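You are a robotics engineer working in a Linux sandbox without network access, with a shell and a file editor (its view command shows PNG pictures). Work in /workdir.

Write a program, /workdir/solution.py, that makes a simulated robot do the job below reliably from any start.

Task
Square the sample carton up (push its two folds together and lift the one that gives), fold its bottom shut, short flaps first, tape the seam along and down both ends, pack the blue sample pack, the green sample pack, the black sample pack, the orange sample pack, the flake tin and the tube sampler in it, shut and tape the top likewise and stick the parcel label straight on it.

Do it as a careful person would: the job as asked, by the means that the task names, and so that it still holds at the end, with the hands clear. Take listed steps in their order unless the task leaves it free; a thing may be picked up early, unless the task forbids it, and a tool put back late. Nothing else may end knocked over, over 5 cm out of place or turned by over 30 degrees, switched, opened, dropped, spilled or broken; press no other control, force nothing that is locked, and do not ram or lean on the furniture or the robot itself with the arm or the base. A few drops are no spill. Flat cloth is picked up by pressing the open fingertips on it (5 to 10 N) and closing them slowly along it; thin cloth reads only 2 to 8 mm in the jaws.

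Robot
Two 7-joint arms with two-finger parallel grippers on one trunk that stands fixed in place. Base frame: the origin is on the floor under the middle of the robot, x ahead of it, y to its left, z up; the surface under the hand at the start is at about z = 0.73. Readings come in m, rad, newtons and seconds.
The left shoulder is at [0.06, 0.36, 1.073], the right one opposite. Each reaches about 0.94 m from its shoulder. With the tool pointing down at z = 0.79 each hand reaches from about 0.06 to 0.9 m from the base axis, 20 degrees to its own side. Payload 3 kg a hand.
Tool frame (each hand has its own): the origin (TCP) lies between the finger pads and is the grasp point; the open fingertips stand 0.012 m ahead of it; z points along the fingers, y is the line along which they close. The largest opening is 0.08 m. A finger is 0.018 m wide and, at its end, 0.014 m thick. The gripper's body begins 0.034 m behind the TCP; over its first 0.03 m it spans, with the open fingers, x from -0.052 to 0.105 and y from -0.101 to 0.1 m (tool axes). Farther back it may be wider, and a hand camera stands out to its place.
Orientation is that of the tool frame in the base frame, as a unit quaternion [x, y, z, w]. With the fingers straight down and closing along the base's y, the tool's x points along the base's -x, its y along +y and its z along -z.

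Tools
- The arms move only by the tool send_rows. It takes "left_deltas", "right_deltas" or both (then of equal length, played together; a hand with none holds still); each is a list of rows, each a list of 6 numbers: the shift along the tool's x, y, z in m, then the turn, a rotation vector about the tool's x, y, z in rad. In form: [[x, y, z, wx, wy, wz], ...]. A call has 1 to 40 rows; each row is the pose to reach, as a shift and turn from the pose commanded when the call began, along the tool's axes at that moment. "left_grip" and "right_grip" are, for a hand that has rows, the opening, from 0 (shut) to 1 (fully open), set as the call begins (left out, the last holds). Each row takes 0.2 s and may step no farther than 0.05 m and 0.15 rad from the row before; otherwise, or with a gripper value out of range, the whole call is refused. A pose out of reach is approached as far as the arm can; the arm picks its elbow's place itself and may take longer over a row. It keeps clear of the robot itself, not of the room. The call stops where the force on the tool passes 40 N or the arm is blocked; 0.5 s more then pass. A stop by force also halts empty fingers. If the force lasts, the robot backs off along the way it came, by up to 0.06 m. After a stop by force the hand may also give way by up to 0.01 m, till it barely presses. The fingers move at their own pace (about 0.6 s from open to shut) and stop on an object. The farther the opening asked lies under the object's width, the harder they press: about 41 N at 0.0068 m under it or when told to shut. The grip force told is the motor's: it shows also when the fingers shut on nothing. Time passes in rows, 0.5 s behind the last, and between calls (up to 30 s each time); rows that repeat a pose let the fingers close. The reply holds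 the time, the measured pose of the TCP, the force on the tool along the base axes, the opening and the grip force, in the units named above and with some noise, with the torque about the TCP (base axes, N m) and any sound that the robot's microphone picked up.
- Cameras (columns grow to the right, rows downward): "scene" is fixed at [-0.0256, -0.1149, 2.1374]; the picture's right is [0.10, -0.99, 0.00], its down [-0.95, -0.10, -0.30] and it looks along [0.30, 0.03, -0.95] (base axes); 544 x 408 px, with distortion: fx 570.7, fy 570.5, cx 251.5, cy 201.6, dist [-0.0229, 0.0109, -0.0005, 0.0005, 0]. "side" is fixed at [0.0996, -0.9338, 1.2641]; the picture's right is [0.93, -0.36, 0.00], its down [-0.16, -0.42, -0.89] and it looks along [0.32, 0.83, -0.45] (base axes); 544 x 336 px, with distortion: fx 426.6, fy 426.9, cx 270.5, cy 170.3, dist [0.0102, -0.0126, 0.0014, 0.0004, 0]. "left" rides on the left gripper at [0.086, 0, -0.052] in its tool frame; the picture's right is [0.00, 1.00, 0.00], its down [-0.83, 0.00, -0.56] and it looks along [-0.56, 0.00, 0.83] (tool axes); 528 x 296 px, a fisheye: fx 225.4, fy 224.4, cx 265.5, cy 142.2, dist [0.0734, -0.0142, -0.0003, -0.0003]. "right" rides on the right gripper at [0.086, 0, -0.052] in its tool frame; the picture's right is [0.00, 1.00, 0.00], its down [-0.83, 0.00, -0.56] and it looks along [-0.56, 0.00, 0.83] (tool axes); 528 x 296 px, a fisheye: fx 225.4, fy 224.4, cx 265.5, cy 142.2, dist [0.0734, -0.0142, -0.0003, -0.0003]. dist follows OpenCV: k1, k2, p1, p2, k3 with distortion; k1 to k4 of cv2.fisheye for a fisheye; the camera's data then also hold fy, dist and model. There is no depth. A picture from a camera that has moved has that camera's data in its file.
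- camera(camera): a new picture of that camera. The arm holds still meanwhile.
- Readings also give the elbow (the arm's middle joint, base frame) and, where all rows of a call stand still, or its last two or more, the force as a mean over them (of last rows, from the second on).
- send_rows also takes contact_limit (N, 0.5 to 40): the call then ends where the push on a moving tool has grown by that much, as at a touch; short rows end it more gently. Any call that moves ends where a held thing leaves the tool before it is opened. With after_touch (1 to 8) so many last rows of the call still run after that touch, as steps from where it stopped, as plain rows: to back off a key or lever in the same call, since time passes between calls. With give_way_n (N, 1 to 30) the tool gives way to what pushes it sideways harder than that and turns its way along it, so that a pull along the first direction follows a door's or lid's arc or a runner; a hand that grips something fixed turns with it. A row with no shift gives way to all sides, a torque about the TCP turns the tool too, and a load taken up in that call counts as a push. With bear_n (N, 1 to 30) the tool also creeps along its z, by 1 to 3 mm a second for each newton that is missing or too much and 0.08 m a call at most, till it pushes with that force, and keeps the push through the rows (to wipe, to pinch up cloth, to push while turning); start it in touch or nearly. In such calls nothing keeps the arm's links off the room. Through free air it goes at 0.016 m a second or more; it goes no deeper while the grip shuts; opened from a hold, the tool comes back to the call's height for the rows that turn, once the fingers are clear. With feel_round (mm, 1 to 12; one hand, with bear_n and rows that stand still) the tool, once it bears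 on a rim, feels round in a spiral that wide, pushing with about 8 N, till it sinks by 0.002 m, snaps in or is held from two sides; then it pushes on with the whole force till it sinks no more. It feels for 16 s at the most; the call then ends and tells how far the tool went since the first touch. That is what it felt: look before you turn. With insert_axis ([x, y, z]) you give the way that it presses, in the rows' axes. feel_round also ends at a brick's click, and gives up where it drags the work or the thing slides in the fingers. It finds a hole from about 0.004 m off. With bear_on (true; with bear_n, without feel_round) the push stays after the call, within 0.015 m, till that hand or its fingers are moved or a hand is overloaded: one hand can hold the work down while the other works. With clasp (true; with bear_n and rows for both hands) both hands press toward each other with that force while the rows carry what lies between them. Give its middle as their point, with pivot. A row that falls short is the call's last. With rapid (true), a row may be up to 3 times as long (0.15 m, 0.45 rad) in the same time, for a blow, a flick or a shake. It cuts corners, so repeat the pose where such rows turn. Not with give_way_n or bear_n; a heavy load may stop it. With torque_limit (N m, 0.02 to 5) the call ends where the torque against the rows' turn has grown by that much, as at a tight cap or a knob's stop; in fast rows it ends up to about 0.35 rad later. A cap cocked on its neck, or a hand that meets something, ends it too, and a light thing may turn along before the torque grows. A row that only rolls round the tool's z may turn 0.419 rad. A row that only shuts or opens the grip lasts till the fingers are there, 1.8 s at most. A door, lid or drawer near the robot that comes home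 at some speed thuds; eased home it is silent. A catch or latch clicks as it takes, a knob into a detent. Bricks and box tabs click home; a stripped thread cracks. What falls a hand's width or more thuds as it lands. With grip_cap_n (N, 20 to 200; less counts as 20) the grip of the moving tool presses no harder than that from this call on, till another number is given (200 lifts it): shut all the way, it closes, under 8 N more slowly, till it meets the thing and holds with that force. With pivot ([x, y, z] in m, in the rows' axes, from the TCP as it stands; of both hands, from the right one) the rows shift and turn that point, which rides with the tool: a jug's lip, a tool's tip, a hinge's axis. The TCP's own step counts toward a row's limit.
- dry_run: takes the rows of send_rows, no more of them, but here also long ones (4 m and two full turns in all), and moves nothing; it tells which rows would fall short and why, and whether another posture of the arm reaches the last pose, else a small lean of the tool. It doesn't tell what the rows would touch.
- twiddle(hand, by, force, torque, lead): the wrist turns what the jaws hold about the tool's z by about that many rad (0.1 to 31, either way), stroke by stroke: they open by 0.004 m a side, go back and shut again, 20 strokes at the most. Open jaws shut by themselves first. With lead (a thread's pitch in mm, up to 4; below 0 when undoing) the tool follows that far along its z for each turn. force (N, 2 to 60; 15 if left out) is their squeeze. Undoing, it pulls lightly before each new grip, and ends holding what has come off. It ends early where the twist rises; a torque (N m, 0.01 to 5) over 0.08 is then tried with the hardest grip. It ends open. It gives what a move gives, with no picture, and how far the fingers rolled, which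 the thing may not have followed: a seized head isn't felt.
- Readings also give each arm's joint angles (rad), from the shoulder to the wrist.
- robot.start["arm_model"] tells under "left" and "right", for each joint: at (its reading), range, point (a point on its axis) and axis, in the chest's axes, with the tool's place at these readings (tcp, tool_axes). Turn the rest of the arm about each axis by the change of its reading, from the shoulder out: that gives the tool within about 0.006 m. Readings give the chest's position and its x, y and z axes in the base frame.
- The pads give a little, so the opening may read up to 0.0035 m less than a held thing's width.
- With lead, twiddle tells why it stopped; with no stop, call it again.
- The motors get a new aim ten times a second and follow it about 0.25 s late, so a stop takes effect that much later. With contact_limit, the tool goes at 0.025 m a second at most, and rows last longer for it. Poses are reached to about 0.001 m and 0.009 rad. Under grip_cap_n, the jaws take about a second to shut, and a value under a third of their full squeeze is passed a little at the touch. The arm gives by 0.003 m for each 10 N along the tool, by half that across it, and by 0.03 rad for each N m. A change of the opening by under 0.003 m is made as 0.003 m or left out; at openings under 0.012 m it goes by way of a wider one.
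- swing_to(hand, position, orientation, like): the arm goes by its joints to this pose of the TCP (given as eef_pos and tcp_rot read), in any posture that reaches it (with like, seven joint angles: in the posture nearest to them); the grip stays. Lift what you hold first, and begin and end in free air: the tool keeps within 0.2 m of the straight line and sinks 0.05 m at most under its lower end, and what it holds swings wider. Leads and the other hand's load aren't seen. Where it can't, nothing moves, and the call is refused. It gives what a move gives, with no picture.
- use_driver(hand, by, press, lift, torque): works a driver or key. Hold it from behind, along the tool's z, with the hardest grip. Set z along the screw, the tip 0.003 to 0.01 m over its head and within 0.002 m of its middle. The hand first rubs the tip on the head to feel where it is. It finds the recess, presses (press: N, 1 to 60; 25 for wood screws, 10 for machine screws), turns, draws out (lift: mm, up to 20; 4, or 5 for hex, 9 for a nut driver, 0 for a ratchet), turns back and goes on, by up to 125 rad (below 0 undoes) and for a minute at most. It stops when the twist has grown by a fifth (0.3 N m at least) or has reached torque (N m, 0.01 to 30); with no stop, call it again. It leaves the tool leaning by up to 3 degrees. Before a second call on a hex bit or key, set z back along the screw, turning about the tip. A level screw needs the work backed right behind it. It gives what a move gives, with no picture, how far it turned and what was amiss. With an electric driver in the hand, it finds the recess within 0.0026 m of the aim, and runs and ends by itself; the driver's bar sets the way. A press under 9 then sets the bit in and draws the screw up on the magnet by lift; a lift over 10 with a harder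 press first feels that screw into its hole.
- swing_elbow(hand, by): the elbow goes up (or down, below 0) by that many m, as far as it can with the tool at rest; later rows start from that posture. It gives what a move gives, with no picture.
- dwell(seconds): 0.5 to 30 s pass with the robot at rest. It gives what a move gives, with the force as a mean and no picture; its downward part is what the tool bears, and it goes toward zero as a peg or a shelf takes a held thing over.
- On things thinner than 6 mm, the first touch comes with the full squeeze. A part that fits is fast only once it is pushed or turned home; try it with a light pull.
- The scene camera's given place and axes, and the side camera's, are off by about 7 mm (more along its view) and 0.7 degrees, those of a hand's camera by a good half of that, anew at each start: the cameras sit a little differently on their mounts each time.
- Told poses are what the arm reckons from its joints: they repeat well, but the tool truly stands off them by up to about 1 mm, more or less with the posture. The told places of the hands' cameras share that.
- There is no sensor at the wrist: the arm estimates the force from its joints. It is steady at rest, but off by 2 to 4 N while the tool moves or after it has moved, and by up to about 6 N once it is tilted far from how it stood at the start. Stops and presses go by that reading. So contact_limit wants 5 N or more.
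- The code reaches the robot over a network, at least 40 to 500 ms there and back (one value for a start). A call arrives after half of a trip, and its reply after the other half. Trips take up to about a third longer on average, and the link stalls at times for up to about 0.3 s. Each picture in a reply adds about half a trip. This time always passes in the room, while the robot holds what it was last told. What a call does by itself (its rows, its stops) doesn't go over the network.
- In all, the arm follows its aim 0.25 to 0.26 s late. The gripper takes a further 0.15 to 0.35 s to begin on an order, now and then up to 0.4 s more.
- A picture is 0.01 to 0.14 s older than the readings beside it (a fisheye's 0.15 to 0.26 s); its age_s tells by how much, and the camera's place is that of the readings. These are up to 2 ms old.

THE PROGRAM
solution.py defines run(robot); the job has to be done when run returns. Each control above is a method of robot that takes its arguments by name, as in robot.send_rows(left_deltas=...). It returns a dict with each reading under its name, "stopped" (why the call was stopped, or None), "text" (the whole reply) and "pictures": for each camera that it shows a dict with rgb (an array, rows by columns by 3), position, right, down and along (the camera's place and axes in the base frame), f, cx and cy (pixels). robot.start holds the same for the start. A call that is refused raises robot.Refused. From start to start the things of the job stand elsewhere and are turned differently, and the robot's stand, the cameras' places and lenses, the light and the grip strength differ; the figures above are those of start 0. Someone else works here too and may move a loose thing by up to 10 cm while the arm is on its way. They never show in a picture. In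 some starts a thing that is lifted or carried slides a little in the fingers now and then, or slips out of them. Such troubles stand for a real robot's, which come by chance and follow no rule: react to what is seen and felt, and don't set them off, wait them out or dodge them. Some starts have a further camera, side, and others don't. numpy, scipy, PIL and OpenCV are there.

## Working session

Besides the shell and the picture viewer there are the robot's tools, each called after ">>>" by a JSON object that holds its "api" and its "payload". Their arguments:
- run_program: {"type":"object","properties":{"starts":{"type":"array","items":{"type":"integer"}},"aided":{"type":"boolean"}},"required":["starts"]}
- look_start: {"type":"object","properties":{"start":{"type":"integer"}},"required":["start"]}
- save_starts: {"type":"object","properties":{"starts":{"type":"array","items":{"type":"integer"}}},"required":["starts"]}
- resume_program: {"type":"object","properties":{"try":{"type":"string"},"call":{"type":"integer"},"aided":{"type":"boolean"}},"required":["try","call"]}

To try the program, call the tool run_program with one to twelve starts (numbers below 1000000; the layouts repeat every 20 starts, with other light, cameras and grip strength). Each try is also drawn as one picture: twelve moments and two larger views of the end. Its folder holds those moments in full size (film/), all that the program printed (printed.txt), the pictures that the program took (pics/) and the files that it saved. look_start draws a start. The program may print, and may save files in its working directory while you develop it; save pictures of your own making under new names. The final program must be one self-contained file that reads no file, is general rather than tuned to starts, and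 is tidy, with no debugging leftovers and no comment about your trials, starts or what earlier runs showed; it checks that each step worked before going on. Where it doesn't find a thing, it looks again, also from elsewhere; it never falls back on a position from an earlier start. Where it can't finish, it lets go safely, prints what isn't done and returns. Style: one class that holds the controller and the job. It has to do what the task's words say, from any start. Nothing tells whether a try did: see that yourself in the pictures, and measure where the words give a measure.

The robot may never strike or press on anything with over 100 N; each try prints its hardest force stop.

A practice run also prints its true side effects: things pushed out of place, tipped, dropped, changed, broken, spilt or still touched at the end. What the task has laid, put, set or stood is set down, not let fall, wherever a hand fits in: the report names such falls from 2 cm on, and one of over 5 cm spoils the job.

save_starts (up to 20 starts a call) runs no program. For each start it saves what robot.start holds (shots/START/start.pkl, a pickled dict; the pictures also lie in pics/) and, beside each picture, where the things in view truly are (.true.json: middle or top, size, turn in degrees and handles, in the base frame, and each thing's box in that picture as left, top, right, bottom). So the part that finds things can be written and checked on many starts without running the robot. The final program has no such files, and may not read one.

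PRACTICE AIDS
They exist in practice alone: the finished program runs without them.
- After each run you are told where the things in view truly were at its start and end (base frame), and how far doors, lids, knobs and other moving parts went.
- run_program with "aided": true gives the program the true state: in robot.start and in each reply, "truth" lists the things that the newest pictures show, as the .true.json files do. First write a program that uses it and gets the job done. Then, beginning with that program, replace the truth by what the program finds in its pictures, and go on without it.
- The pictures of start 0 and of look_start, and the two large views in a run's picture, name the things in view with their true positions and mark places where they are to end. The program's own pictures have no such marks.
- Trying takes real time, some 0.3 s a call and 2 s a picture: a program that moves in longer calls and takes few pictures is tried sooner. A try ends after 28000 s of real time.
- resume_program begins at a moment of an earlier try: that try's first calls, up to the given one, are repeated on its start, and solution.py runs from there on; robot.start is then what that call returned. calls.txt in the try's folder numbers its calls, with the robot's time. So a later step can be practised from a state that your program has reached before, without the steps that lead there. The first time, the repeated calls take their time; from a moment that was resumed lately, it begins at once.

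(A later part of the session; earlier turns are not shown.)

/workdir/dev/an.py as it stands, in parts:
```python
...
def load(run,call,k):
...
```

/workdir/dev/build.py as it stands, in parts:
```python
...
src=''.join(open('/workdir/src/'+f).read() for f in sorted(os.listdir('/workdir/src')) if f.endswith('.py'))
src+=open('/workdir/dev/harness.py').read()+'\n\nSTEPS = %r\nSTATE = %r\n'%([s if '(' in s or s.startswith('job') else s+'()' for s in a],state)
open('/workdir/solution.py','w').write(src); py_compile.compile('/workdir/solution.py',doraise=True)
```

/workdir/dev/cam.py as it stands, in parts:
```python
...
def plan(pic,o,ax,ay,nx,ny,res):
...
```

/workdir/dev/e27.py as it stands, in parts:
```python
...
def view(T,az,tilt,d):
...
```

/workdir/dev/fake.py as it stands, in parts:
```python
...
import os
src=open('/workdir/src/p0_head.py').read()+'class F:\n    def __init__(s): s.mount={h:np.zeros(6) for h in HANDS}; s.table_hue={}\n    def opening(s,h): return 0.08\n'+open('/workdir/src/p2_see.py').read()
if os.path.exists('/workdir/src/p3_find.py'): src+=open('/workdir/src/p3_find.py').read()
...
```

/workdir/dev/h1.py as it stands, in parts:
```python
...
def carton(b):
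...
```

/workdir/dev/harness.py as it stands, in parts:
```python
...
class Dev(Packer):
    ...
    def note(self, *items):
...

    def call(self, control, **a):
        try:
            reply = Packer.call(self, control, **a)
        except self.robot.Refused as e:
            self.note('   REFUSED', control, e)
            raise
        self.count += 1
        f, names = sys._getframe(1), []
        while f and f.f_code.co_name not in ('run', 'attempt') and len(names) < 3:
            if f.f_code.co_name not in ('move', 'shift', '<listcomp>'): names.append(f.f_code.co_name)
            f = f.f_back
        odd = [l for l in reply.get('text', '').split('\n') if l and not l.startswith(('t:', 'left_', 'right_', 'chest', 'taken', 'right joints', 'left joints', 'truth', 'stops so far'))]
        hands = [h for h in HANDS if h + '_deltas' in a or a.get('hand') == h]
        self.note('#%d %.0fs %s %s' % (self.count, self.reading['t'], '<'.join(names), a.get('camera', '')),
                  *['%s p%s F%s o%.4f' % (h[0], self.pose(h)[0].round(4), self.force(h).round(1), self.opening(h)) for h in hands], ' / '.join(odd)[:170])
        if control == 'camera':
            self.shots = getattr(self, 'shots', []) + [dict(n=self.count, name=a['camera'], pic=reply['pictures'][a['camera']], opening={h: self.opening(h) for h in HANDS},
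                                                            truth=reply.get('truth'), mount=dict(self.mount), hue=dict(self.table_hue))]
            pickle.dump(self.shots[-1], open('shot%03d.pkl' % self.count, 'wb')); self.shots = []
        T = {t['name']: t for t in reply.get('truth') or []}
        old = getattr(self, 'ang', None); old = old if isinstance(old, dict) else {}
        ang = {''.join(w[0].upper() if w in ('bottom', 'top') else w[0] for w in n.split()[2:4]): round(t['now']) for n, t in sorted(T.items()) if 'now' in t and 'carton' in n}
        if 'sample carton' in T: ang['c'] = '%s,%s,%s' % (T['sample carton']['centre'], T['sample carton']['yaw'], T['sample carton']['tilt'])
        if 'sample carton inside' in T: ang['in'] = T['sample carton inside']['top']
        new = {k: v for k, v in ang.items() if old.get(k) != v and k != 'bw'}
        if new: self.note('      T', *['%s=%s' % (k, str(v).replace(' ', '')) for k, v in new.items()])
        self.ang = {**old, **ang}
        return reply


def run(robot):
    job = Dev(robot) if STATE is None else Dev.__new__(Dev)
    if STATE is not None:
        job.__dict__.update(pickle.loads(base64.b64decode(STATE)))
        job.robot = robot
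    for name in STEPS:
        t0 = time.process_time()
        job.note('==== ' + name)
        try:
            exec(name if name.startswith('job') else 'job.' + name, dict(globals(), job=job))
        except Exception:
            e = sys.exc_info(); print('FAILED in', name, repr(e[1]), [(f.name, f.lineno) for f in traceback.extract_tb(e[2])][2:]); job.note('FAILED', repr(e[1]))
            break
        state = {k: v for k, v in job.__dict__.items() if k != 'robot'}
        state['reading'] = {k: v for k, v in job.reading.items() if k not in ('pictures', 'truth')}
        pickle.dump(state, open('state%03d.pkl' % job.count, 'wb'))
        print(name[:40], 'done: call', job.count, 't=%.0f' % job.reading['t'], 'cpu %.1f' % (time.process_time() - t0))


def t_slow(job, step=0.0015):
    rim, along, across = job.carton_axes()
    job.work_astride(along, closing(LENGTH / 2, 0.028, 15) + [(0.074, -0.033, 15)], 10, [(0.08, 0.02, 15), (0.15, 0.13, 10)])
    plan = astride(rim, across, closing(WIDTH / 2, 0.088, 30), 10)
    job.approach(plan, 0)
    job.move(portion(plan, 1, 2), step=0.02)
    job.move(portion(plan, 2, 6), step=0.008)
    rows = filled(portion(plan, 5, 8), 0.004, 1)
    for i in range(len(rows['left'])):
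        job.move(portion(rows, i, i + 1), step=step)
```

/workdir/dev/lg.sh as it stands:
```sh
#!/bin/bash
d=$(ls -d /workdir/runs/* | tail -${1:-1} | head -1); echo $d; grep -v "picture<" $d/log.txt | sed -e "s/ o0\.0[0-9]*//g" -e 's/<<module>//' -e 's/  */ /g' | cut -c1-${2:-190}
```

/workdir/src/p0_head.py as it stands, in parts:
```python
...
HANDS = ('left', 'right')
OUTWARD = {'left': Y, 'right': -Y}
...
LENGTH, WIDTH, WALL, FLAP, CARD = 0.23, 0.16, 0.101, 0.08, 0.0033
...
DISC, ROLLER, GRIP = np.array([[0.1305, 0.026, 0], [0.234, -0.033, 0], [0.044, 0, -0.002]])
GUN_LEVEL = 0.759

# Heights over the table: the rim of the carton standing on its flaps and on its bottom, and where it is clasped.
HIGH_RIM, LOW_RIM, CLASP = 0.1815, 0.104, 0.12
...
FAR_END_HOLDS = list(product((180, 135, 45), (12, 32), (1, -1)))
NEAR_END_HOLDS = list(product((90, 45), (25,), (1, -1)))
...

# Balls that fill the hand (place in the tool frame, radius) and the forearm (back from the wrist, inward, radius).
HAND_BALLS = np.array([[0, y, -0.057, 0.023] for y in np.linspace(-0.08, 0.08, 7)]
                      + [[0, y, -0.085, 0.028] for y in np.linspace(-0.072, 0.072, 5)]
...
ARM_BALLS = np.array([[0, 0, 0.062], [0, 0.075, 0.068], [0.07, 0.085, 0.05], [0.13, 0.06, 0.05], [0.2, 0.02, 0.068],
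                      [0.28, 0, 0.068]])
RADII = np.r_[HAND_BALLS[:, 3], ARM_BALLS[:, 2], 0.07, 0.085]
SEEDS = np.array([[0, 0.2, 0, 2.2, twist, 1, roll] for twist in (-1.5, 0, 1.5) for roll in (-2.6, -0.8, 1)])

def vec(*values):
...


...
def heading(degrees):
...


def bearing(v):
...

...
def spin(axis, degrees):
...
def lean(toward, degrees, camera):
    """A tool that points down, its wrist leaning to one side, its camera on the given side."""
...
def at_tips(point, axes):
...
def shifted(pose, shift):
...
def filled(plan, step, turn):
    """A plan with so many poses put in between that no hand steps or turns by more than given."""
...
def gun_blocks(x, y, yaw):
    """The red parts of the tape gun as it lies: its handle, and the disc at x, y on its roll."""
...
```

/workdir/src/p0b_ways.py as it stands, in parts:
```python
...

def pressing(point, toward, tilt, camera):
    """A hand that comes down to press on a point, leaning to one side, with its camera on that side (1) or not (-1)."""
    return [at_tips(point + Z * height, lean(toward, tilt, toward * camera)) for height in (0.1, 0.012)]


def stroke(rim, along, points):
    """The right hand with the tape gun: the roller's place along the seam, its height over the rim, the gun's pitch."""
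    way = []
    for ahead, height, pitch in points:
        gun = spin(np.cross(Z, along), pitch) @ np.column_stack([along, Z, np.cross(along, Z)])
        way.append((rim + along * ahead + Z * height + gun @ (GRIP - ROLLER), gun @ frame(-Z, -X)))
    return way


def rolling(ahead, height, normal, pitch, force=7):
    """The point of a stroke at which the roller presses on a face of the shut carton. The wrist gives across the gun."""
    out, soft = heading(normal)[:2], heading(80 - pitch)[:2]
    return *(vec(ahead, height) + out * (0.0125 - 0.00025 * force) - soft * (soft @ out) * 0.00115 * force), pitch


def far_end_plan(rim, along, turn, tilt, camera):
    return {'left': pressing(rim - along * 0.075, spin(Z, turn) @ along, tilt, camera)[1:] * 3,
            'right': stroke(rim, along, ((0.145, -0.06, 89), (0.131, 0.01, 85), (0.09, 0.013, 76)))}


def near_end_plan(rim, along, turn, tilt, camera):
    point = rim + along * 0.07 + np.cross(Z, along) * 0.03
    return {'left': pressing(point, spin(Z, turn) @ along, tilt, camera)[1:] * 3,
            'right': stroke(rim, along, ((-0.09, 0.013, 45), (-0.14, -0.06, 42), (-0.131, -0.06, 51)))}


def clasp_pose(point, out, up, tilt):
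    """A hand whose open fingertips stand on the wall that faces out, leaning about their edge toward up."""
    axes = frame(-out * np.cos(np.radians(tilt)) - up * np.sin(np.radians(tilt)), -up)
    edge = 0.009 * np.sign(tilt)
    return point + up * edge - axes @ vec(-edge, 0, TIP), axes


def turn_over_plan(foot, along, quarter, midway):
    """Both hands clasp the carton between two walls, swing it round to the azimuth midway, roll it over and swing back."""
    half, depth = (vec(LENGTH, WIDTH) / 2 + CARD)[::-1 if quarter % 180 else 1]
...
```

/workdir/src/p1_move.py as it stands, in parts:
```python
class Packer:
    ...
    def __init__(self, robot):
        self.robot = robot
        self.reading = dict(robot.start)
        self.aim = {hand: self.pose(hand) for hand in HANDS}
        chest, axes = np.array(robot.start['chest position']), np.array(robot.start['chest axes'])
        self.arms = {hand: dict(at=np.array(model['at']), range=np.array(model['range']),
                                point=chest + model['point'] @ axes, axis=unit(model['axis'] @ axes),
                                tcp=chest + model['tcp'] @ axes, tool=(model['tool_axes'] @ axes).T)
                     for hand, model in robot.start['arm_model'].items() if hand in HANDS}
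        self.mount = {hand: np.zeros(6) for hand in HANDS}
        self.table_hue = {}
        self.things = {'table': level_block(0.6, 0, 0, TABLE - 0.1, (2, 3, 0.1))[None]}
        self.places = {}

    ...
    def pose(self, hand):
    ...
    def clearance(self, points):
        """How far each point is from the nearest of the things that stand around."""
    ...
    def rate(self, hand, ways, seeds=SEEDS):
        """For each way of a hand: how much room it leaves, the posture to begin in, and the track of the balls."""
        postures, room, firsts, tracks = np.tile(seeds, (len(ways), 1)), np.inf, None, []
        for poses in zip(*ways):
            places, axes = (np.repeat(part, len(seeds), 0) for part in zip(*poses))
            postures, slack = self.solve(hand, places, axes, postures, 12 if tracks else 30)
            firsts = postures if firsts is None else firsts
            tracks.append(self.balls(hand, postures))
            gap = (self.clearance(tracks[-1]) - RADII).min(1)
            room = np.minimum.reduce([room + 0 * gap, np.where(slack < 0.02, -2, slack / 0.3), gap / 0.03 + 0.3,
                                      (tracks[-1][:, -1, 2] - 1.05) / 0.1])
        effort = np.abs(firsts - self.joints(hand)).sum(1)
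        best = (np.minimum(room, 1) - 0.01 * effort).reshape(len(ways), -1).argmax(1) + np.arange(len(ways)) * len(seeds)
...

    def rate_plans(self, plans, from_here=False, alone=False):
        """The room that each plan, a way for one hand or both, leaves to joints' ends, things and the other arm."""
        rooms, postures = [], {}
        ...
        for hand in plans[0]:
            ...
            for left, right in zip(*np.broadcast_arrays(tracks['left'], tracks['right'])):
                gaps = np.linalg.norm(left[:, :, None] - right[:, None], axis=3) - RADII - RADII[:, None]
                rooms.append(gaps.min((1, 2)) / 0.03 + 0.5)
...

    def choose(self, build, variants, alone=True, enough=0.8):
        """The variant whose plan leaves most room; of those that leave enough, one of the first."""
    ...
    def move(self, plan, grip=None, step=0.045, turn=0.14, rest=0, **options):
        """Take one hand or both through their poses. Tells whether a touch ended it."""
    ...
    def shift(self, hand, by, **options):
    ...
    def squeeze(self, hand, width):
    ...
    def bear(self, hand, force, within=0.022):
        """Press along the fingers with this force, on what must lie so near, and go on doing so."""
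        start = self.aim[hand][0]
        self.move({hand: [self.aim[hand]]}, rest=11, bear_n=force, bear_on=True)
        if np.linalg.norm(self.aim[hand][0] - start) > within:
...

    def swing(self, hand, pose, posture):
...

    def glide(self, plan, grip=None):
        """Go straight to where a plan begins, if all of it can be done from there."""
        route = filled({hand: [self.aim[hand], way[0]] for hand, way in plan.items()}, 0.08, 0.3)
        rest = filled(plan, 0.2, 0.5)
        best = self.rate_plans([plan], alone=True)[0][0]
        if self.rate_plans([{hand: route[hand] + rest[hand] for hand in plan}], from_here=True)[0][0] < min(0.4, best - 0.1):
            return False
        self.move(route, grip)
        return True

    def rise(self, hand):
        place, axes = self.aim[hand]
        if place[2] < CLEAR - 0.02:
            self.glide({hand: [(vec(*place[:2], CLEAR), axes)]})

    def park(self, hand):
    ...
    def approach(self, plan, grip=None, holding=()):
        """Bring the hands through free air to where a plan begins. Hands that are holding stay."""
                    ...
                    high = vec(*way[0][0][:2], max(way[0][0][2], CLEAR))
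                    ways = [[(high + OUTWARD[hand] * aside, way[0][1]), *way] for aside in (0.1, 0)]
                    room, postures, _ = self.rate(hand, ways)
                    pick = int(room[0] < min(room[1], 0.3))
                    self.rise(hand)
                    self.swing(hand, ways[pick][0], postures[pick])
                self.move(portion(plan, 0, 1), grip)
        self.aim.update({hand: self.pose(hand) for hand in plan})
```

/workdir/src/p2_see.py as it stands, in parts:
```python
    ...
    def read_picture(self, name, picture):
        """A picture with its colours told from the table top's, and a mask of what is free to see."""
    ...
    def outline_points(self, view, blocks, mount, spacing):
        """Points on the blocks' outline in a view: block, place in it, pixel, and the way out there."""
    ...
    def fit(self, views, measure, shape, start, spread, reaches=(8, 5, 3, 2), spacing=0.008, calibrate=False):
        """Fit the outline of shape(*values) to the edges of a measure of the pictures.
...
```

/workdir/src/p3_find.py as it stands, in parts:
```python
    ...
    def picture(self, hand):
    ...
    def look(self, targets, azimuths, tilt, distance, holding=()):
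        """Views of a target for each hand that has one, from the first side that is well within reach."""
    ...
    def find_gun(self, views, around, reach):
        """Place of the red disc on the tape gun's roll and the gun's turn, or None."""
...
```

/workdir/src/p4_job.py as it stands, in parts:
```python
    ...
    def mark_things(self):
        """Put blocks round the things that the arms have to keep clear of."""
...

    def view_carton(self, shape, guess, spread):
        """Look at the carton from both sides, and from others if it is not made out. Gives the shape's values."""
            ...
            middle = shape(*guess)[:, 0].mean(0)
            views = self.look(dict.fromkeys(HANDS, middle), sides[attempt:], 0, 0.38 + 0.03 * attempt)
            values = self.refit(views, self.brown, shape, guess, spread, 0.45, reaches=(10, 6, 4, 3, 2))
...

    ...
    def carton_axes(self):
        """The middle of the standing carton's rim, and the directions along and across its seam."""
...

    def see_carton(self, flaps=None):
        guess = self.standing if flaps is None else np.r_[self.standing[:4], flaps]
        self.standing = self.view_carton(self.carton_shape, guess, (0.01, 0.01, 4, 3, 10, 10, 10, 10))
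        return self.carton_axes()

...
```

```bash
cd /workdir; python3 - <<'EOF'
p='src/p0_head.py'; s=open(p).read()
s=s.replace('''GUN_LEVEL = 0.759
''','''GUN_LEVEL = 0.759
SEAT = (GRIP, np.diag([-1.0, 1, -1]))
''')
s=s.replace('''# Balls that fill the hand (place in the tool frame, radius) and the forearm (back from the wrist, inward, radius).
HAND_BALLS = np.array([[0, y, -0.057, 0.023] for y in np.linspace(-0.08, 0.08, 7)]''','''# Balls that fill the held gun and the hand (place in the tool frame, radius) and the forearm (back from the wrist, inward, radius).
HAND_BALLS = np.array([[-0.08, 0.026, 0, 0.06], [-0.175, -0.02, 0, 0.04], [0.08, 0, 0, 0.025]]
                      + [[0, y, -0.057, 0.023] for y in np.linspace(-0.08, 0.08, 7)]''')
s=s.replace('''RADII = np.r_[HAND_BALLS[:, 3], ARM_BALLS[:, 2], 0.07, 0.085]
''','''LADEN = np.r_[HAND_BALLS[:, 3], ARM_BALLS[:, 2], 0.07, 0.085]
BARE = np.r_[-1, -1, -1, LADEN[3:]]
''')
open(p,'w').write(s)
p='src/p1_move.py'; s=open(p).read()
s=s.replace("(self.clearance(tracks[-1]) - RADII)","(self.clearance(tracks[-1]) - self.radii[hand])")
s=s.replace("axis=3) - RADII - RADII[:, None]","axis=3) - self.radii['right'] - self.radii['left'][:, None]")
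s=s.replace("        self.table_hue = {}\n","        self.radii = dict.fromkeys(HANDS, BARE)\n        self.table_hue = {}\n")
s=s.replace('''        """Press along the fingers with this force, on what must lie so near, and go on doing so."""
        start = self.aim[hand][0]
        self.move({hand: [self.aim[hand]]}, rest=11, bear_n=force, bear_on=True)''','''        """Press down with this force, on what must lie so near, and go on doing so."""
        start, axes = self.aim[hand]
        self.move({hand: [(start, axes)]}, rest=11, bear_n=force, bear_on=True, insert_axis=(-axes[2]).tolist())''')
open(p,'w').write(s)

p='src/p0b_ways.py'; s=open(p).read()
a=s.index('def pressing'); b=s.index('def clasp_pose')
s=s[:a]+'''def pressing(point, toward, tilt, camera):
    """A hand that comes down to press on a point, leaning to one side, with its camera on that side (1) or not (-1)."""
    return [at_tips(point + Z * height, lean(toward, tilt, toward * camera)) for height in (0.1, 0.008)]


def gun_grip(place, seat=SEAT):
    """The hand on the tape gun that lies with its disc at x, y and some turn."""
    turn = spin(Z, place[2])
    return vec(*place[:2], GUN_LEVEL) + turn @ (seat[0] - DISC), turn @ seat[1]


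def stroke(rim, along, points, seat=SEAT):
    """The right hand with the tape gun: the roller's place along the seam, its height over the rim, the gun's pitch."""
    way = []
    for ahead, height, pitch in points:
        gun = spin(np.cross(Z, along), pitch) @ np.column_stack([along, Z, np.cross(along, Z)])
        way.append((rim + along * ahead + Z * height + gun @ (seat[0] - ROLLER), gun @ seat[1]))
    return way


def rolling(*contacts):
    """Points of a stroke at which the roller presses on the carton. The wrist gives mostly across the gun."""
    points = []
    for ahead, height, normal, pitch, force in contacts:
        out, soft = heading(normal)[:2], heading(80 - pitch)[:2]
        points.append((*vec(ahead, height) + out * (0.0125 - 0.00025 * force) - soft * (soft @ out) * 0.00115 * force, pitch))
    return points


END = LENGTH / 2 + CARD
FAR_END = [(0.15, 0.1, 85), (0.145, -0.058, 90)] + rolling(
    (END, -0.058, 0, 90, 7), (END, -0.004, 0, 89, 7), (END - 0.001, 0, 30, 87, 7), (END - 0.003, 0.002, 60, 85, 9),
    (END - 0.005, CARD, 90, 82, 11), (0.075, CARD, 90, 72, 12))
SEAM = rolling((0.02, CARD, 90, 55, 11), (-0.09, CARD, 90, 42, 9))
NEAR_END = rolling((0.005 - END, CARD, 90, 40, 8), (0.003 - END, 0.002, 120, 39, 7), (0.001 - END, 0, 150, 38, 6),
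                   (-END, -0.004, 180, 38, 6), (-END, -0.06, 180, 40, 7))
CUT = rolling(*((-END, -0.06, 180, pitch, 6) for pitch in (47, 50, 53, 56)))


def far_end_plan(rim, along, turn, tilt, camera):
    return {'left': pressing(rim - along * 0.075, spin(Z, turn) @ along, tilt, camera)[1:] * 3,
            'right': stroke(rim, along, FAR_END[1::3])}


def near_end_plan(rim, along, turn, tilt, camera):
    point = rim + along * 0.07 + np.cross(Z, along) * 0.035
    return {'left': pressing(point, spin(Z, turn) @ along, tilt, camera)[1:] * 3,
            'right': stroke(rim, along, [SEAM[-1], NEAR_END[-1], CUT[1]])}


'''+s[b:]
open(p,'w').write(s)
open('src/p4b_tape.py','w').write('''    # ------------------------------------------------------------------ taping

    def take_gun(self):
        """Look at the tape gun from over its handle, take it and lift it."""
        for _ in range(4):
            grip = gun_grip(self.places['gun'])
            self.approach({'right': [shifted(grip, Z * 0.13), shifted(grip, Z * 0.05)]}, 0.048)
            place = self.find_gun([self.picture('right')], self.places['gun'], 0.13)
            if place is None:
                place = self.find_gun(self.look({'right': grip[0]}, zip((180, 150, 210)), 0, 0.42), self.places['gun'], 0.25)
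            if place is None:
                continue
            self.places['gun'] = place
            if np.linalg.norm(gun_grip(place)[0] - grip[0]) > 0.015:
                continue
            grip = gun_grip(place)
            self.move({'right': [shifted(grip, Z * 0.04), grip]}, step=0.015, rest=2)
            if abs(self.squeeze('right', 0) - 0.022) < 0.004:
                self.things.pop('gun', None)
                self.radii['right'], self.seat = LADEN, SEAT
                self.shift('right', Z * 0.05, step=0.01)
                self.shift('right', Z * 0.3, step=0.03)
                return
            self.squeeze('right', 0.048)
            self.shift('right', Z * 0.1)
        raise RuntimeError('the tape gun could not be taken')

    def put_gun_back(self):
        grip = gun_grip(self.places['gun'], self.seat)
        self.approach({'right': [shifted(grip, Z * 0.35), shifted(grip, Z * 0.1)]})
        self.move({'right': [shifted(grip, Z * 0.025)]}, step=0.03, rest=2)
        self.move({'right': [shifted(grip, -Z * 0.002)]}, step=0.004, contact_limit=6)
        self.squeeze('right', 0.048)
        self.shift('right', Z * 0.13)
        self.radii['right'] = BARE
        self.mark_things()

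    def lean_on(self, pose, opening):
        self.approach({'left': [shifted(pose, Z * 0.1), pose]}, opening, ('right',))
        self.move({'left': [pose]}, step=0.012)
        self.bear('left', 22)

    def stand_back(self, across):
        self.move({'left': [shifted(self.aim['left'], Z * 0.03), shifted(self.aim['left'], Z * 0.08 + across * 0.08)]})
        self.park('left')

    def roll(self, points, step=0.006):
        rim, along, _ = self.carton_axes()
        self.move({'right': stroke(rim, along, points, self.seat)}, step=step, turn=0.04)
        return self.reading['text']

    def tape_seam(self):
        """Run the tape up the far end, along the seam and down the near end while the left hand steadies the carton."""
        self.park('left')
        self.take_gun()
        rim, along, across = self.carton_axes()
        self.approach({'right': stroke(rim, along, FAR_END[:2] + SEAM + NEAR_END[-1:])})
        self.look({'left': rim + along * 0.1 + Z * 0.1}, zip(bearing(along) + vec(45, 70, 20, 90)), 30, 0.3, ('right',))
        hold = self.choose(lambda *hold: far_end_plan(rim, along, *hold), FAR_END_HOLDS)
        self.lean_on(far_end_plan(rim, along, *hold)['left'][0], 0.054 if hold[0] == 180 else 0.08)
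        self.standing[4:] = 90
        self.note(self.fit([self.picture('left')], self.brown, self.carton_shape, self.standing, (0.004, 0.004, 2) + (0.1,) * 5))
        self.roll(FAR_END[:2], 0.025)
        self.roll(FAR_END[2:3], 0.004)
        self.roll(FAR_END[3:4])
        self.roll(FAR_END[4:7], 0.003)
        self.roll(FAR_END[7:])
        self.stand_back(across)
        self.roll(SEAM)
        hold = self.choose(lambda *hold: near_end_plan(rim, along, *hold), NEAR_END_HOLDS)
        self.lean_on(near_end_plan(rim, along, *hold)['left'][0], 0.048)
        self.roll(NEAR_END[:4], 0.003)
        self.roll(NEAR_END[4:])
        for point in CUT:
            if 'snap' in self.roll([point]):
                break
        self.roll([(-0.16, -0.05, 48)], 0.01)
        self.roll([(-0.16, 0.1, 55)], 0.025)
        self.stand_back(across)
        self.put_gun_back()

''')
p='dev/harness.py'; s=open(p).read()
s=s[:s.index('\n\ndef t_slow')]
s=s.replace("        job.robot = robot\n","        job.robot = robot\n        job.__dict__.setdefault('radii', dict.fromkeys(HANDS, BARE))\n")
s=s.replace("        new = {k: v","        for n, t in T.items():\n            if 'gun' in n and self.radii['right'] is LADEN and control == 'camera': ang['gun'] = '%s,%s,%s,inhand%s' % (t['centre'], t['yaw'], t['tilt'], ((vec(*t['handles'][0]) - self.pose('right')[0]) @ self.pose('right')[1]).round(4))\n        new = {k: v")
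open(p,'w').write(s)
EOF
sed -i 's/RADII/BARE/g' dev/an.py; ls src; python3 dev/build.py -r 053_start6 59 tape_seam "job.look(dict.fromkeys(HANDS,job.carton_axes()[0]),[(90,270)],20,0.35)"
```

```text
p0_head.py
p0b_ways.py
p1_move.py
p2_see.py
p3_find.py
p4_job.py
p4b_tape.py
p5_station.py
```

>>> {"api": "resume_program", "payload": {"try": "053_start6", "call": 59, "aided": true}}

```text
start 6: the program ran to its end; ended at 203 s after 11 calls; force stops 0; side effects: wj gun is still touched; picture: runs/054_start6/film.png
truly, at the start (base frame, m): sample carton middle [0.462, -0.043, 0.732], turned -86.0 degrees; sample pack middle [0.351, 0.16, 0.752], turned 0.0 degrees; sample carton inside top [0.417, -0.046, 0.813], turned -86.0 degrees; sample pack middle [0.439, 0.16, 0.752], turned 0.0 degrees; sample pack middle [0.527, 0.16, 0.752], turned 0.0 degrees; sample pack middle [0.615, 0.16, 0.752], turned 0.0 degrees; flake tin middle [0.402, 0.282, 0.753], turned -90.0 degrees; tube sampler middle [0.552, 0.282, 0.757], turned -90.0 degrees; parcel label middle [0.527, -0.57, 0.805], turned -89.0 degrees; sample board middle [0.482, 0.212, 0.735], turned -90.0 degrees; sample carton back top flap middle [0.564, -0.196, 0.741], turned to 0.1 degrees (shut 90.0, open 0.0); sample carton back wall middle [0.473, -0.202, 0.741], turned to 178.0 degrees (shut 90.0, open 0.0); red tape gun middle [0.509, -0.404, 0.759], turned -8.0 degrees; sample carton right wall middle [0.475, -0.237, 0.735], turned to 2.0 degrees (shut 90.0, open 0.0); muslin middle [0.663, 0.44, 0.752], its own corners [[0.67, 0.476, 0.731], [0.763, 0.472, 0.75], [0.599, 0.44, 0.772], [0.529, 0.456, 0.735]], 20% lying open; sample carton back bottom flap middle [0.382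, -0.209, 0.741], turned to 0.1 degrees (shut 90.0, open 0.0)
truly, at the end (base frame, m): sample carton middle [0.349, -0.077, 0.861], turned -93.0 degrees; sample pack middle [0.349, 0.167, 0.752], turned 0.0 degrees; sample carton inside top [0.43, -0.082, 0.906], turned -93.0 degrees; sample pack middle [0.437, 0.167, 0.752], turned 0.0 degrees; sample pack middle [0.525, 0.167, 0.752], turned 0.0 degrees; sample pack middle [0.613, 0.166, 0.752], turned 0.0 degrees; flake tin middle [0.402, 0.288, 0.753], turned -90.0 degrees; tube sampler middle [0.552, 0.287, 0.757], turned -90.0 degrees; parcel label middle [0.527, -0.57, 0.805], turned -89.0 degrees; red tape gun middle [0.439, 0.109, 1.15], turned 90.0 degrees; sample carton left bottom flap middle [0.434, -0.006, 0.91], turned to 87.2 degrees (shut 90.0, open 0.0); sample carton front bottom flap middle [0.378, -0.079, 0.94], turned to 45.8 degrees (shut 90.0, open 0.0); sample carton back bottom flap middle [0.484, -0.086, 0.941], turned to 43.9 degrees (shut 90.0, open 0.0); sample carton left wall middle [0.436, 0.034, 0.861], turned to 89.5 degrees (shut 90.0, open 0.0); sample carton right bottom flap middle [0.427, -0.158, 0.91], turned to 87.1 degrees (shut 90.0, open 0.0); sample carton left top flap middle [0.436, 0.034, 0.774], turned to 0.1 degrees (shut 90.0, open 0.0)
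truly, parts that move: sample carton back top flap turns from 90 (shut) to 0 (open) degrees: 0.1 at the start, 0.1 to 0.9 on the way, 0.9 at the end; sample carton back wall turns from 90 (shut) to 0 (open) degrees: 178 at the start, 90.1 to 178 on the way, 90.5 at the end; sample carton right wall turns from 90 (shut) to 0 (open) degrees: 2 at the start, 2 to 89.9 on the way, 89.5 at the end; sample carton back bottom flap turns from 90 (shut) to 0 (open) degrees: 0.1 at the start, -55.7 to 86.6 on the way, 43.9 at the end; sample carton left bottom flap turns from 90 (shut) to 0 (open) degrees: 0.1 at the start, 0.1 to 134.3 on the way, 87.2 at the end; sample carton right bottom flap turns from 90 (shut) to 0 (open) degrees: 0 at the start, 0 to 133 on the way, 87.1 at the end; sample carton front bottom flap turns from 90 (shut) to 0 (open) degrees: -56.3 at the start, -56.3 to 88.7 on the way, 45.8 at the end; sample carton left wall turns from 90 (shut) to 0 (open) degrees: 84.3 at the start, 84.3 to 89.9 on the way, 89.5 at the end
FAILED in tape_seam() Refused('it found no way there; nothing moved') [('tape_seam', 1133), ('lean_on', 1112), ('approach', 588), ('swing', 549), ('call', 1202), ('call', 419), ('call', 67), ('_answer', 53)]
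```

```bash
cd /workdir; dev/lg.sh 1 170
```

```text
/workdir/runs/054_start6
==== tape_seam()
#60 183s glide<park<tape_seam l p[0.4188 0.5005 1.1 ] F[-0.2 0.1 -1.4] 
#61 186s glide<approach<take_gun r p[ 0.4542 -0.4155 0.8876] F[-0.9 -2.1 2. ] 
gun [ 0.5427 -0.3995 -8.0393] 0.765 0.986
#63 189s take_gun<tape_seam r p[ 0.4538 -0.4129 0.7566] F[-1.7 -2.1 1.4] 
#64 192s squeeze<take_gun<tape_seam r p[ 0.4538 -0.413 0.7567] F[-3. -1.8 3.1] 
#65 193s take_gun<tape_seam r p[ 0.4528 -0.4132 0.8065] F[-1.2 -1.8 -3.9] 
#66 196s take_gun<tape_seam r p[ 0.4524 -0.4116 1.1072] F[-0.1 -3. -3.1] 
#67 199s glide<approach<tape_seam r p[0.4359 0.0872 1.2014] F[-4.3 -3.2 -3.3] 
choose (np.float64(106.98740385167523),) 1.0 1.0
#68 202s glide<approach<look l p[0.3846 0.1802 1.1414] F[ 1.5 -0.3 -0.8] 
 T gun=[0.439,0.109,1.15],90.0,90,inhand[0.0406-0.0002-0.0027]
choose (45, 32, 1) 0.418 0.418
 REFUSED swing_to it found no way there; nothing moved
FAILED Refused('it found no way there; nothing moved')
```

```bash
cd /workdir; python3 - <<'EOF'
p='src/p1_move.py'; s=open(p).read()
a=s.index('    def glide'); b=s.index('    def rise')
s=s[:a]+'''    def glide(self, plan, grip=None):
        """Go to where a plan begins, straight or in a bow, if all of it can be done from there."""
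        straight = filled({hand: [self.aim[hand], way[0]] for hand, way in plan.items()}, 0.04, 0.13)
        routes = [{hand: [shifted(pose, bow * np.sin(np.pi * (index + 1) / len(way))) for index, pose in enumerate(way)]
                   for hand, way in straight.items()} for bow in BOWS]
        rest = filled(plan, 0.2, 0.5)
        rooms = self.rate_plans([{hand: route[hand][::-2][::-1] + rest[hand] for hand in plan} for route in routes], True)[0]
        good = rooms >= min(0.4, self.rate_plans([plan], alone=True)[0][0] - 0.1)
        if good.any():
            self.move(routes[good.argmax()], grip)
        return good.any()

'''+s[b:]
s=s.replace('''                    ways = [[(high + OUTWARD[hand] * aside, way[0][1]), *way] for aside in (0.1, 0)]
                    room, postures, _ = self.rate(hand, ways)
                    pick = int(room[0] < min(room[1], 0.3))
                    self.rise(hand)
                    self.swing(hand, ways[pick][0], postures[pick])
''','''                    plans = [{hand: [(high + aside, way[0][1]), *way]} for aside in (OUTWARD[hand] * 0.1, *BOWS / 2)]
                    rooms, postures = self.rate_plans(plans)
                    pick = np.minimum(rooms, 0.3).argmax()
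                    self.rise(hand)
                    self.swing(hand, plans[pick][hand][0], postures[hand][pick])
''')
open(p,'w').write(s)
p='src/p0_head.py'; s=open(p).read()
s=s.replace("SEEDS = ","BOWS = np.array([0 * Z, Z, -X, X, Y, -Y, Z - X, Z + X, -1.5 * X]) * 0.15\nSEEDS = ")
open(p,'w').write(s)
EOF
sed -i "s/^names=.*/names=['g0','g1','g2']+['h%d'%i for i in range(len(HAND_BALLS)-3)]+['a%d'%i for i in range(len(ARM_BALLS))]+['upper','elbow']/" dev/an.py
cat > dev/shot.py <<'EOF'
exec(open('/workdir/dev/an.py').read())
def shot(f,run,n):
    s=pickle.load(open('/workdir/runs/%s/shot%03d.pkl'%(run,n),'rb')); f.mount=s['mount']; f.table_hue=dict(s['hue'])
    for h in HANDS: f.reading[h+'_opening']=s['opening'][h]
    return f.read_picture(s['name'],s['pic']),{t['name']:t for t in s['truth'] or []}
def draw(f,view,blocks=None,sc=2,col=(0,255,255),im=None):
    if im is None: im=cv2.resize(view['rgb'][...,::-1],None,fx=sc,fy=sc,interpolation=cv2.INTER_CUBIC)
    if blocks is not None:
      for u,v in f.outline_points(view,blocks,None,0.003)[2]:
        u,v=int(round((u+.5)*sc-.5)),int(round((v+.5)*sc-.5))
        if 0<=u<im.shape[1] and 0<=v<im.shape[0]: im[v,u]=col
    return im
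EOF
cat > /tmp/t.py <<'EOF'
exec(open('/workdir/dev/shot.py').read())
f=load('053_start6',59,6); f.radii=dict.fromkeys(HANDS,BARE)
v,T=shot(f,'054_start6',62); g=T['red tape gun']; print(g, vec(*g['handles'][0])+spin(Z,g['yaw'])@DISC, f.mount)
p=f.find_gun([v],f.places['gun'],0.13); print(f.places['gun'])
v2,T=shot(f,'054_start6',69)
cv2.imwrite('/workdir/v/a.png',np.vstack([draw(f,v,gun_blocks(*p)),draw(f,v2)]))
EOF
python3 /tmp/t.py
```

```text
{'name': 'red tape gun', 'centre': [0.509, -0.404, 0.759], 'size': [0.307, 0.125, 0.058], 'yaw': -8.0, 'tilt': 0, 'foot_top_z': [0.73, 0.788], 'handles': [[0.414, -0.408, 0.759]]} [ 0.547 -0.4    0.759] {'left': array([-0.   , -0.005, -0.002, -0.004, -0.003,  0.006]), 'right': array([-0.   , -0.004,  0.001, -0.005, -0.001,  0.012])}
gun [ 0.543 -0.399 -8.039] 0.7646566709900827 0.9859154929577465
[ 0.542 -0.401 -7.544]
```

View /workdir/v/a.png

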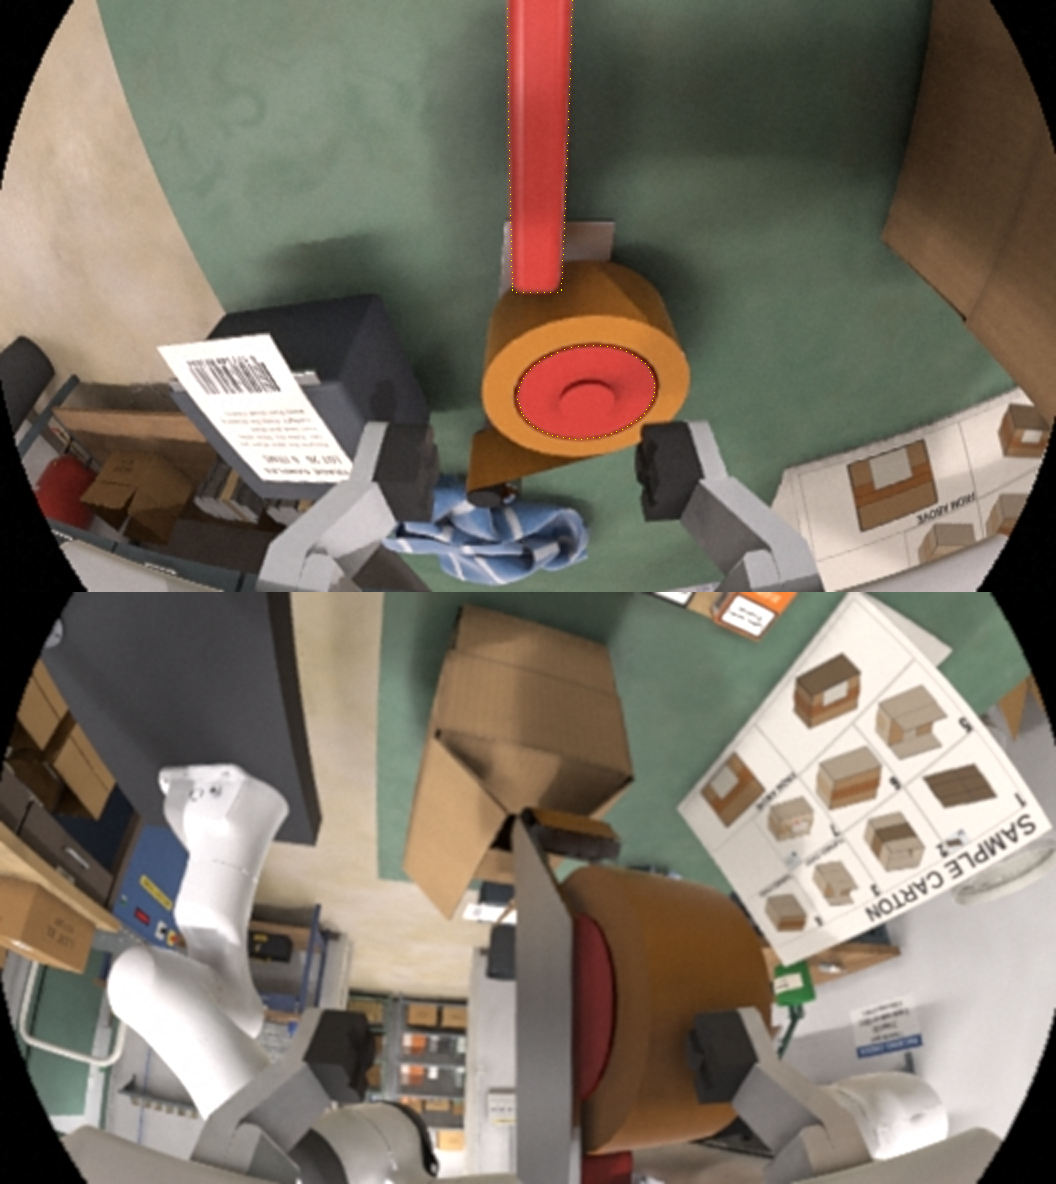

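```bash
cd /workdir; python3 - <<'EOF'
p='src/p4b_tape.py'; s=open(p).read()
s=s.replace('''        rim, along, across = self.carton_axes()
        self.approach({'right': stroke(rim, along, FAR_END[:2] + SEAM + NEAR_END[-1:])})
        self.look({'left': rim + along * 0.1 + Z * 0.1}, zip(bearing(along) + vec(45, 70, 20, 90)), 30, 0.3, ('right',))
''','''        self.picture('right')
        rim, along, across = self.see_carton(hands=('left',))
        self.park('left')
        self.approach({'right': stroke(rim, along, FAR_END[:2] + SEAM + NEAR_END[-1:])})
''')
s=s.replace('''        self.roll(FAR_END[:2], 0.025)
''','''        self.picture('right')
        self.feel_roller()
        self.roll(FAR_END[1:2], 0.025)
''')
s=s.replace('''    def tape_seam(self):''','''    def feel_roller(self):
        """Touch a flap beside the seam with the roller, to learn how far it stands out of the hand."""
        rim, along, across = self.carton_axes()
        high, low = stroke(rim - across * 0.045, along, [(0.095, 0.028, 80), (0.095, 0, 80)], self.seat)
        self.move({'right': [shifted(high, Z * 0.03), high]}, step=0.02, rest=3)
        free = self.force('right')[2]
        if not self.move({'right': [low]}, step=0.002, contact_limit=6):
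            raise RuntimeError('the roller did not meet the carton')
        height = self.pose('right')[0][2] - low[0][2] + (self.force('right')[2] - free) * 0.00005
        self.note('roller', height - CARD - 0.0125)
        self.seat = shifted(self.seat, X * (CARD + 0.0125 - height))
        self.roll([(0.12, 0.04, 85), (0.15, 0.03, 88)], 0.02)

    def tape_seam(self):''')
s=s.replace("                self.things.pop('gun', None)\n","                self.picture('right')\n                self.things.pop('gun', None)\n")
s=s.replace("        self.stand_back(across)\n        self.put_gun_back()","        self.picture('right')\n        self.stand_back(across)\n        self.put_gun_back()")
open(p,'w').write(s)
p='src/p4_job.py'; s=open(p).read()
s=s.replace('''    def view_carton(self, shape, guess, spread):''','''    def view_carton(self, shape, guess, spread, hands=HANDS):''')
s=s.replace('''            views = self.look(dict.fromkeys(HANDS, middle), sides[attempt:], 0, 0.38 + 0.03 * attempt)''','''            views = self.look(dict.fromkeys(hands, middle), sides[attempt:], 0, 0.38 + 0.03 * attempt)''')
s=s.replace("def see_carton(self, flaps=None):","def see_carton(self, flaps=None, hands=HANDS):").replace("(0.01, 0.01, 4, 3, 10, 10, 10, 10))","(0.01, 0.01, 4, 3, 10, 10, 10, 10), hands)")
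open(p,'w').write(s)
EOF
python3 dev/build.py -r 053_start6 59 tape_seam "job.look(dict.fromkeys(HANDS,job.carton_axes()[0]),[(90,270)],20,0.35)"
```

```text
(no output)
```

>>> {"api": "resume_program", "payload": {"try": "053_start6", "call": 59, "aided": true}}

```text
start 6: the program ran to its end; ended at 235 s after 26 calls; force stops 0; side effects: wj carton back bottom is still touched; wj carton front bottom is still touched; wj gun is still touched; picture: runs/055_start6/film.png
truly, at the start (base frame, m): sample carton middle [0.462, -0.043, 0.732], turned -86.0 degrees; sample pack middle [0.351, 0.16, 0.752], turned 0.0 degrees; sample carton inside top [0.417, -0.046, 0.813], turned -86.0 degrees; sample pack middle [0.439, 0.16, 0.752], turned 0.0 degrees; sample pack middle [0.527, 0.16, 0.752], turned 0.0 degrees; sample pack middle [0.615, 0.16, 0.752], turned 0.0 degrees; flake tin middle [0.402, 0.282, 0.753], turned -90.0 degrees; tube sampler middle [0.552, 0.282, 0.757], turned -90.0 degrees; parcel label middle [0.527, -0.57, 0.805], turned -89.0 degrees; sample board middle [0.482, 0.212, 0.735], turned -90.0 degrees; sample carton back top flap middle [0.564, -0.196, 0.741], turned to 0.1 degrees (shut 90.0, open 0.0); sample carton back wall middle [0.473, -0.202, 0.741], turned to 178.0 degrees (shut 90.0, open 0.0); red tape gun middle [0.509, -0.404, 0.759], turned -8.0 degrees; sample carton right wall middle [0.475, -0.237, 0.735], turned to 2.0 degrees (shut 90.0, open 0.0); muslin middle [0.663, 0.44, 0.752], its own corners [[0.67, 0.476, 0.731], [0.763, 0.472, 0.75], [0.599, 0.44, 0.772], [0.529, 0.456, 0.735]], 20% lying open; sample carton back bottom flap middle [0.382, -0.209, 0.741], turned to 0.1 degrees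 (shut 90.0, open 0.0)
truly, at the end (base frame, m): sample carton middle [0.36, -0.084, 0.862], turned -89.0 degrees; sample pack middle [0.349, 0.167, 0.752], turned 0.0 degrees; sample carton inside top [0.442, -0.083, 0.907], turned -89.0 degrees; sample pack middle [0.437, 0.167, 0.752], turned 0.0 degrees; sample pack middle [0.525, 0.167, 0.752], turned 0.0 degrees; flake tin middle [0.402, 0.288, 0.753], turned -90.0 degrees; tube sampler middle [0.552, 0.287, 0.757], turned -90.0 degrees; parcel label middle [0.527, -0.57, 0.805], turned -89.0 degrees; sample carton right bottom flap middle [0.445, -0.162, 0.909], turned to 89.7 degrees (shut 90.0, open 0.0); sample carton front bottom flap middle [0.398, -0.084, 0.927], turned to 69.9 degrees (shut 90.0, open 0.0); red tape gun middle [0.455, 0.048, 1.086], turned 26.0 degrees; sample carton right wall middle [0.445, -0.202, 0.861], turned to 87.7 degrees (shut 90.0, open 0.0); sample carton back bottom flap middle [0.483, -0.088, 0.915], turned to 87.4 degrees (shut 90.0, open 0.0); sample carton back wall middle [0.524, -0.087, 0.862], turned to 92.3 degrees (shut 90.0, open 0.0); sample carton left bottom flap middle [0.439, -0.01, 0.91], turned to 89.5 degrees (shut 90.0, open 0.0); sample carton right top flap middle [0.444, -0.202, 0.774], turned to -0.1 degrees (shut 90.0, open 0.0)
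truly, parts that move: sample carton back top flap turns from 90 (shut) to 0 (open) degrees: 0.1 at the start, 0.1 to 0.9 on the way, 0.9 at the end; sample carton back wall turns from 90 (shut) to 0 (open) degrees: 178 at the start, 90.4 to 178 on the way, 92.3 at the end; sample carton right wall turns from 90 (shut) to 0 (open) degrees: 2 at the start, 2 to 89.6 on the way, 87.7 at the end; sample carton back bottom flap turns from 90 (shut) to 0 (open) degrees: 0.1 at the start, 0.1 to 89.7 on the way, 87.4 at the end; sample carton front bottom flap turns from 90 (shut) to 0 (open) degrees: 45.8 at the start, 45.8 to 75.8 on the way, 69.9 at the end; sample carton right bottom flap turns from 90 (shut) to 0 (open) degrees: 87.1 at the start, 87.1 to 89.7 on the way, 89.7 at the end; sample carton left bottom flap turns from 90 (shut) to 0 (open) degrees: 87.2 at the start, 87.2 to 89.7 on the way, 89.5 at the end; sample carton left wall turns from 90 (shut) to 0 (open) degrees: 89.5 at the start, 89.5 to 89.5 on the way, 89.5 at the end
FAILED in tape_seam() RuntimeError('stopped in row 4 (left hand): the arm was blocked (hand on something outside); the commanded pose is now the measured one') [('tape_seam', 1160), ('roll', 1126), ('move', 532)]
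```

```bash
cd /workdir; dev/lg.sh 1 170
```

```text
/workdir/runs/055_start6
==== tape_seam()
#60 184s glide<park<tape_seam l p[0.4195 0.5 1.1003] F[-0.4 -0.6 -0.9] 
#61 186s glide<approach<take_gun r p[ 0.4547 -0.4154 0.8872] F[-0.8 -1.4 1.5] 
gun [ 0.5434 -0.3995 -7.9474] 0.736 0.986
#63 190s take_gun<tape_seam r p[ 0.454 -0.4122 0.757 ] F[-1.8 -2.1 1.4] 
#64 192s squeeze<take_gun<tape_seam r p[ 0.4539 -0.4123 0.7571] F[-1.2 -2.6 1.4] 
#66 194s take_gun<tape_seam r p[ 0.4531 -0.412 0.8069] F[ 0.3 -1.1 -5.1] 
#67 196s take_gun<tape_seam r p[ 0.4527 -0.4128 1.1075] F[-0.7 -0.5 -2.4] 
 T gun=[0.508,-0.403,1.11],-8.0,0,inhand[0.04-0.0006-0.0025]
choose (120, 240) 1.0 1.0
#69 200s glide<approach<look l p[0.3656 0.0283 1.1157] F[-0.7 0.3 -1.1] 
 T gun=[0.508,-0.404,1.109],-8.0,0,inhand[0.0402-0.0009-0.0024]
refit [ 0.4279 -0.0818 87.5956 88.6062 44.906 82.1337 46.7181 89.0834] 0.864
#71 203s glide<park<tape_seam l p[0.421 0.5009 1.0971] F[-1.9 -1.5 -0.2] 
#72 206s glide<approach<tape_seam r p[0.4314 0.0846 1.205 ] F[-2.2 -1.8 -3. ] 
choose (45, 32, 1) 0.189 0.189
#73 213s glide<approach<lean_on l p[ 0.4203 -0.1527 1.0312] F[-0.1 0.1 -0.5] 
#74 215s lean_on<tape_seam l p[ 0.4202 -0.152 0.937 ] F[ 1.3 0. 15.1] 
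 T bB=84 fB=70 lB=89 rB=89 c=[0.37,-0.081,0.861],-92.0,90 in=[0.451,-0.083,0.906]
#75 218s bear<lean_on<tape_seam l p[ 0.42 -0.1523 0.9346] F[-0.6 0.9 22.7] 
 T bB=87 fB=72 lB=90 rB=90 c=[0.368,-0.081,0.862],-92.0,90 in=[0.45,-0.083,0.906]
 T gun=[0.434,0.106,1.154],90.0,90,inhand[0.0403-0.-0.0032]
(array([ 0.4279, -0.0818, 87.5956, 88.6062, 90. , 90. , 90. , 90. ]), 0)
 T gun=[0.434,0.106,1.154],90.0,90,inhand[0.0404-0.0001-0.0022]
#78 221s feel_roller<tape_seam r p[0.4733 0.0108 1.1355] F[-1.1 -3.1 8.2] 
 T bB=90 fB=75 c=[0.366,-0.081,0.861],-92.0,90 in=[0.448,-0.083,0.906]
#79 222s feel_roller<tape_seam r p[0.4737 0.0111 1.1357] F[-1.9 -2.7 3. ] stopped in row 3 (right hand): the force on the tool changed by as much as was asked; the comman
 T c=[0.367,-0.081,0.861],-92.0,90
roller 0.015
#80 224s roll<feel_roller<tape_seam r p[0.433 0.0939 1.1465] F[-2.6 -1.9 -3. ] the left wrist leant on something, up to 13 N
 T bB=88 rw=89 c=[0.365,-0.082,0.862],-90.0,90 in=[0.446,-0.082,0.906]
#81 226s roll<tape_seam r p[0.4336 0.0964 1.057 ] F[-2.6 -1.7 -3.5] 
 T c=[0.364,-0.082,0.862],-90.0,90
#82 227s roll<tape_seam r p[0.4317 0.074 1.0598] F[-2.8 2.4 -2.8] 
 T in=[0.446,-0.083,0.907]
#83 230s roll<tape_seam r p[0.4321 0.07 1.1138] F[-2.3 0.1 -2.6] 
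 T in=[0.446,-0.082,0.906]
#84 234s roll<tape_seam r p[0.4347 0.0414 1.1316] F[ 8.4 18.2 -3.5] the left wrist leant on something, up to 23 N
 T bB=89 fB=76 rw=88 c=[0.36,-0.084,0.864],-90.0,90 in=[0.441,-0.085,0.909]
#85 235s roll<tape_seam r p[0.4344 0.0234 1.1333] F[-2.9 -3. -2.4] the left wrist leant on something, up to 31 N / stopped in row 4 (left hand): the arm was blocked (hand
 T bB=88 fB=70 c=[0.36,-0.084,0.862],-89.0,90 in=[0.442,-0.083,0.907]
FAILED RuntimeError('stopped in row 4 (left hand): the arm was blocked (hand on something outside); the commanded pose is now the measured one')
```

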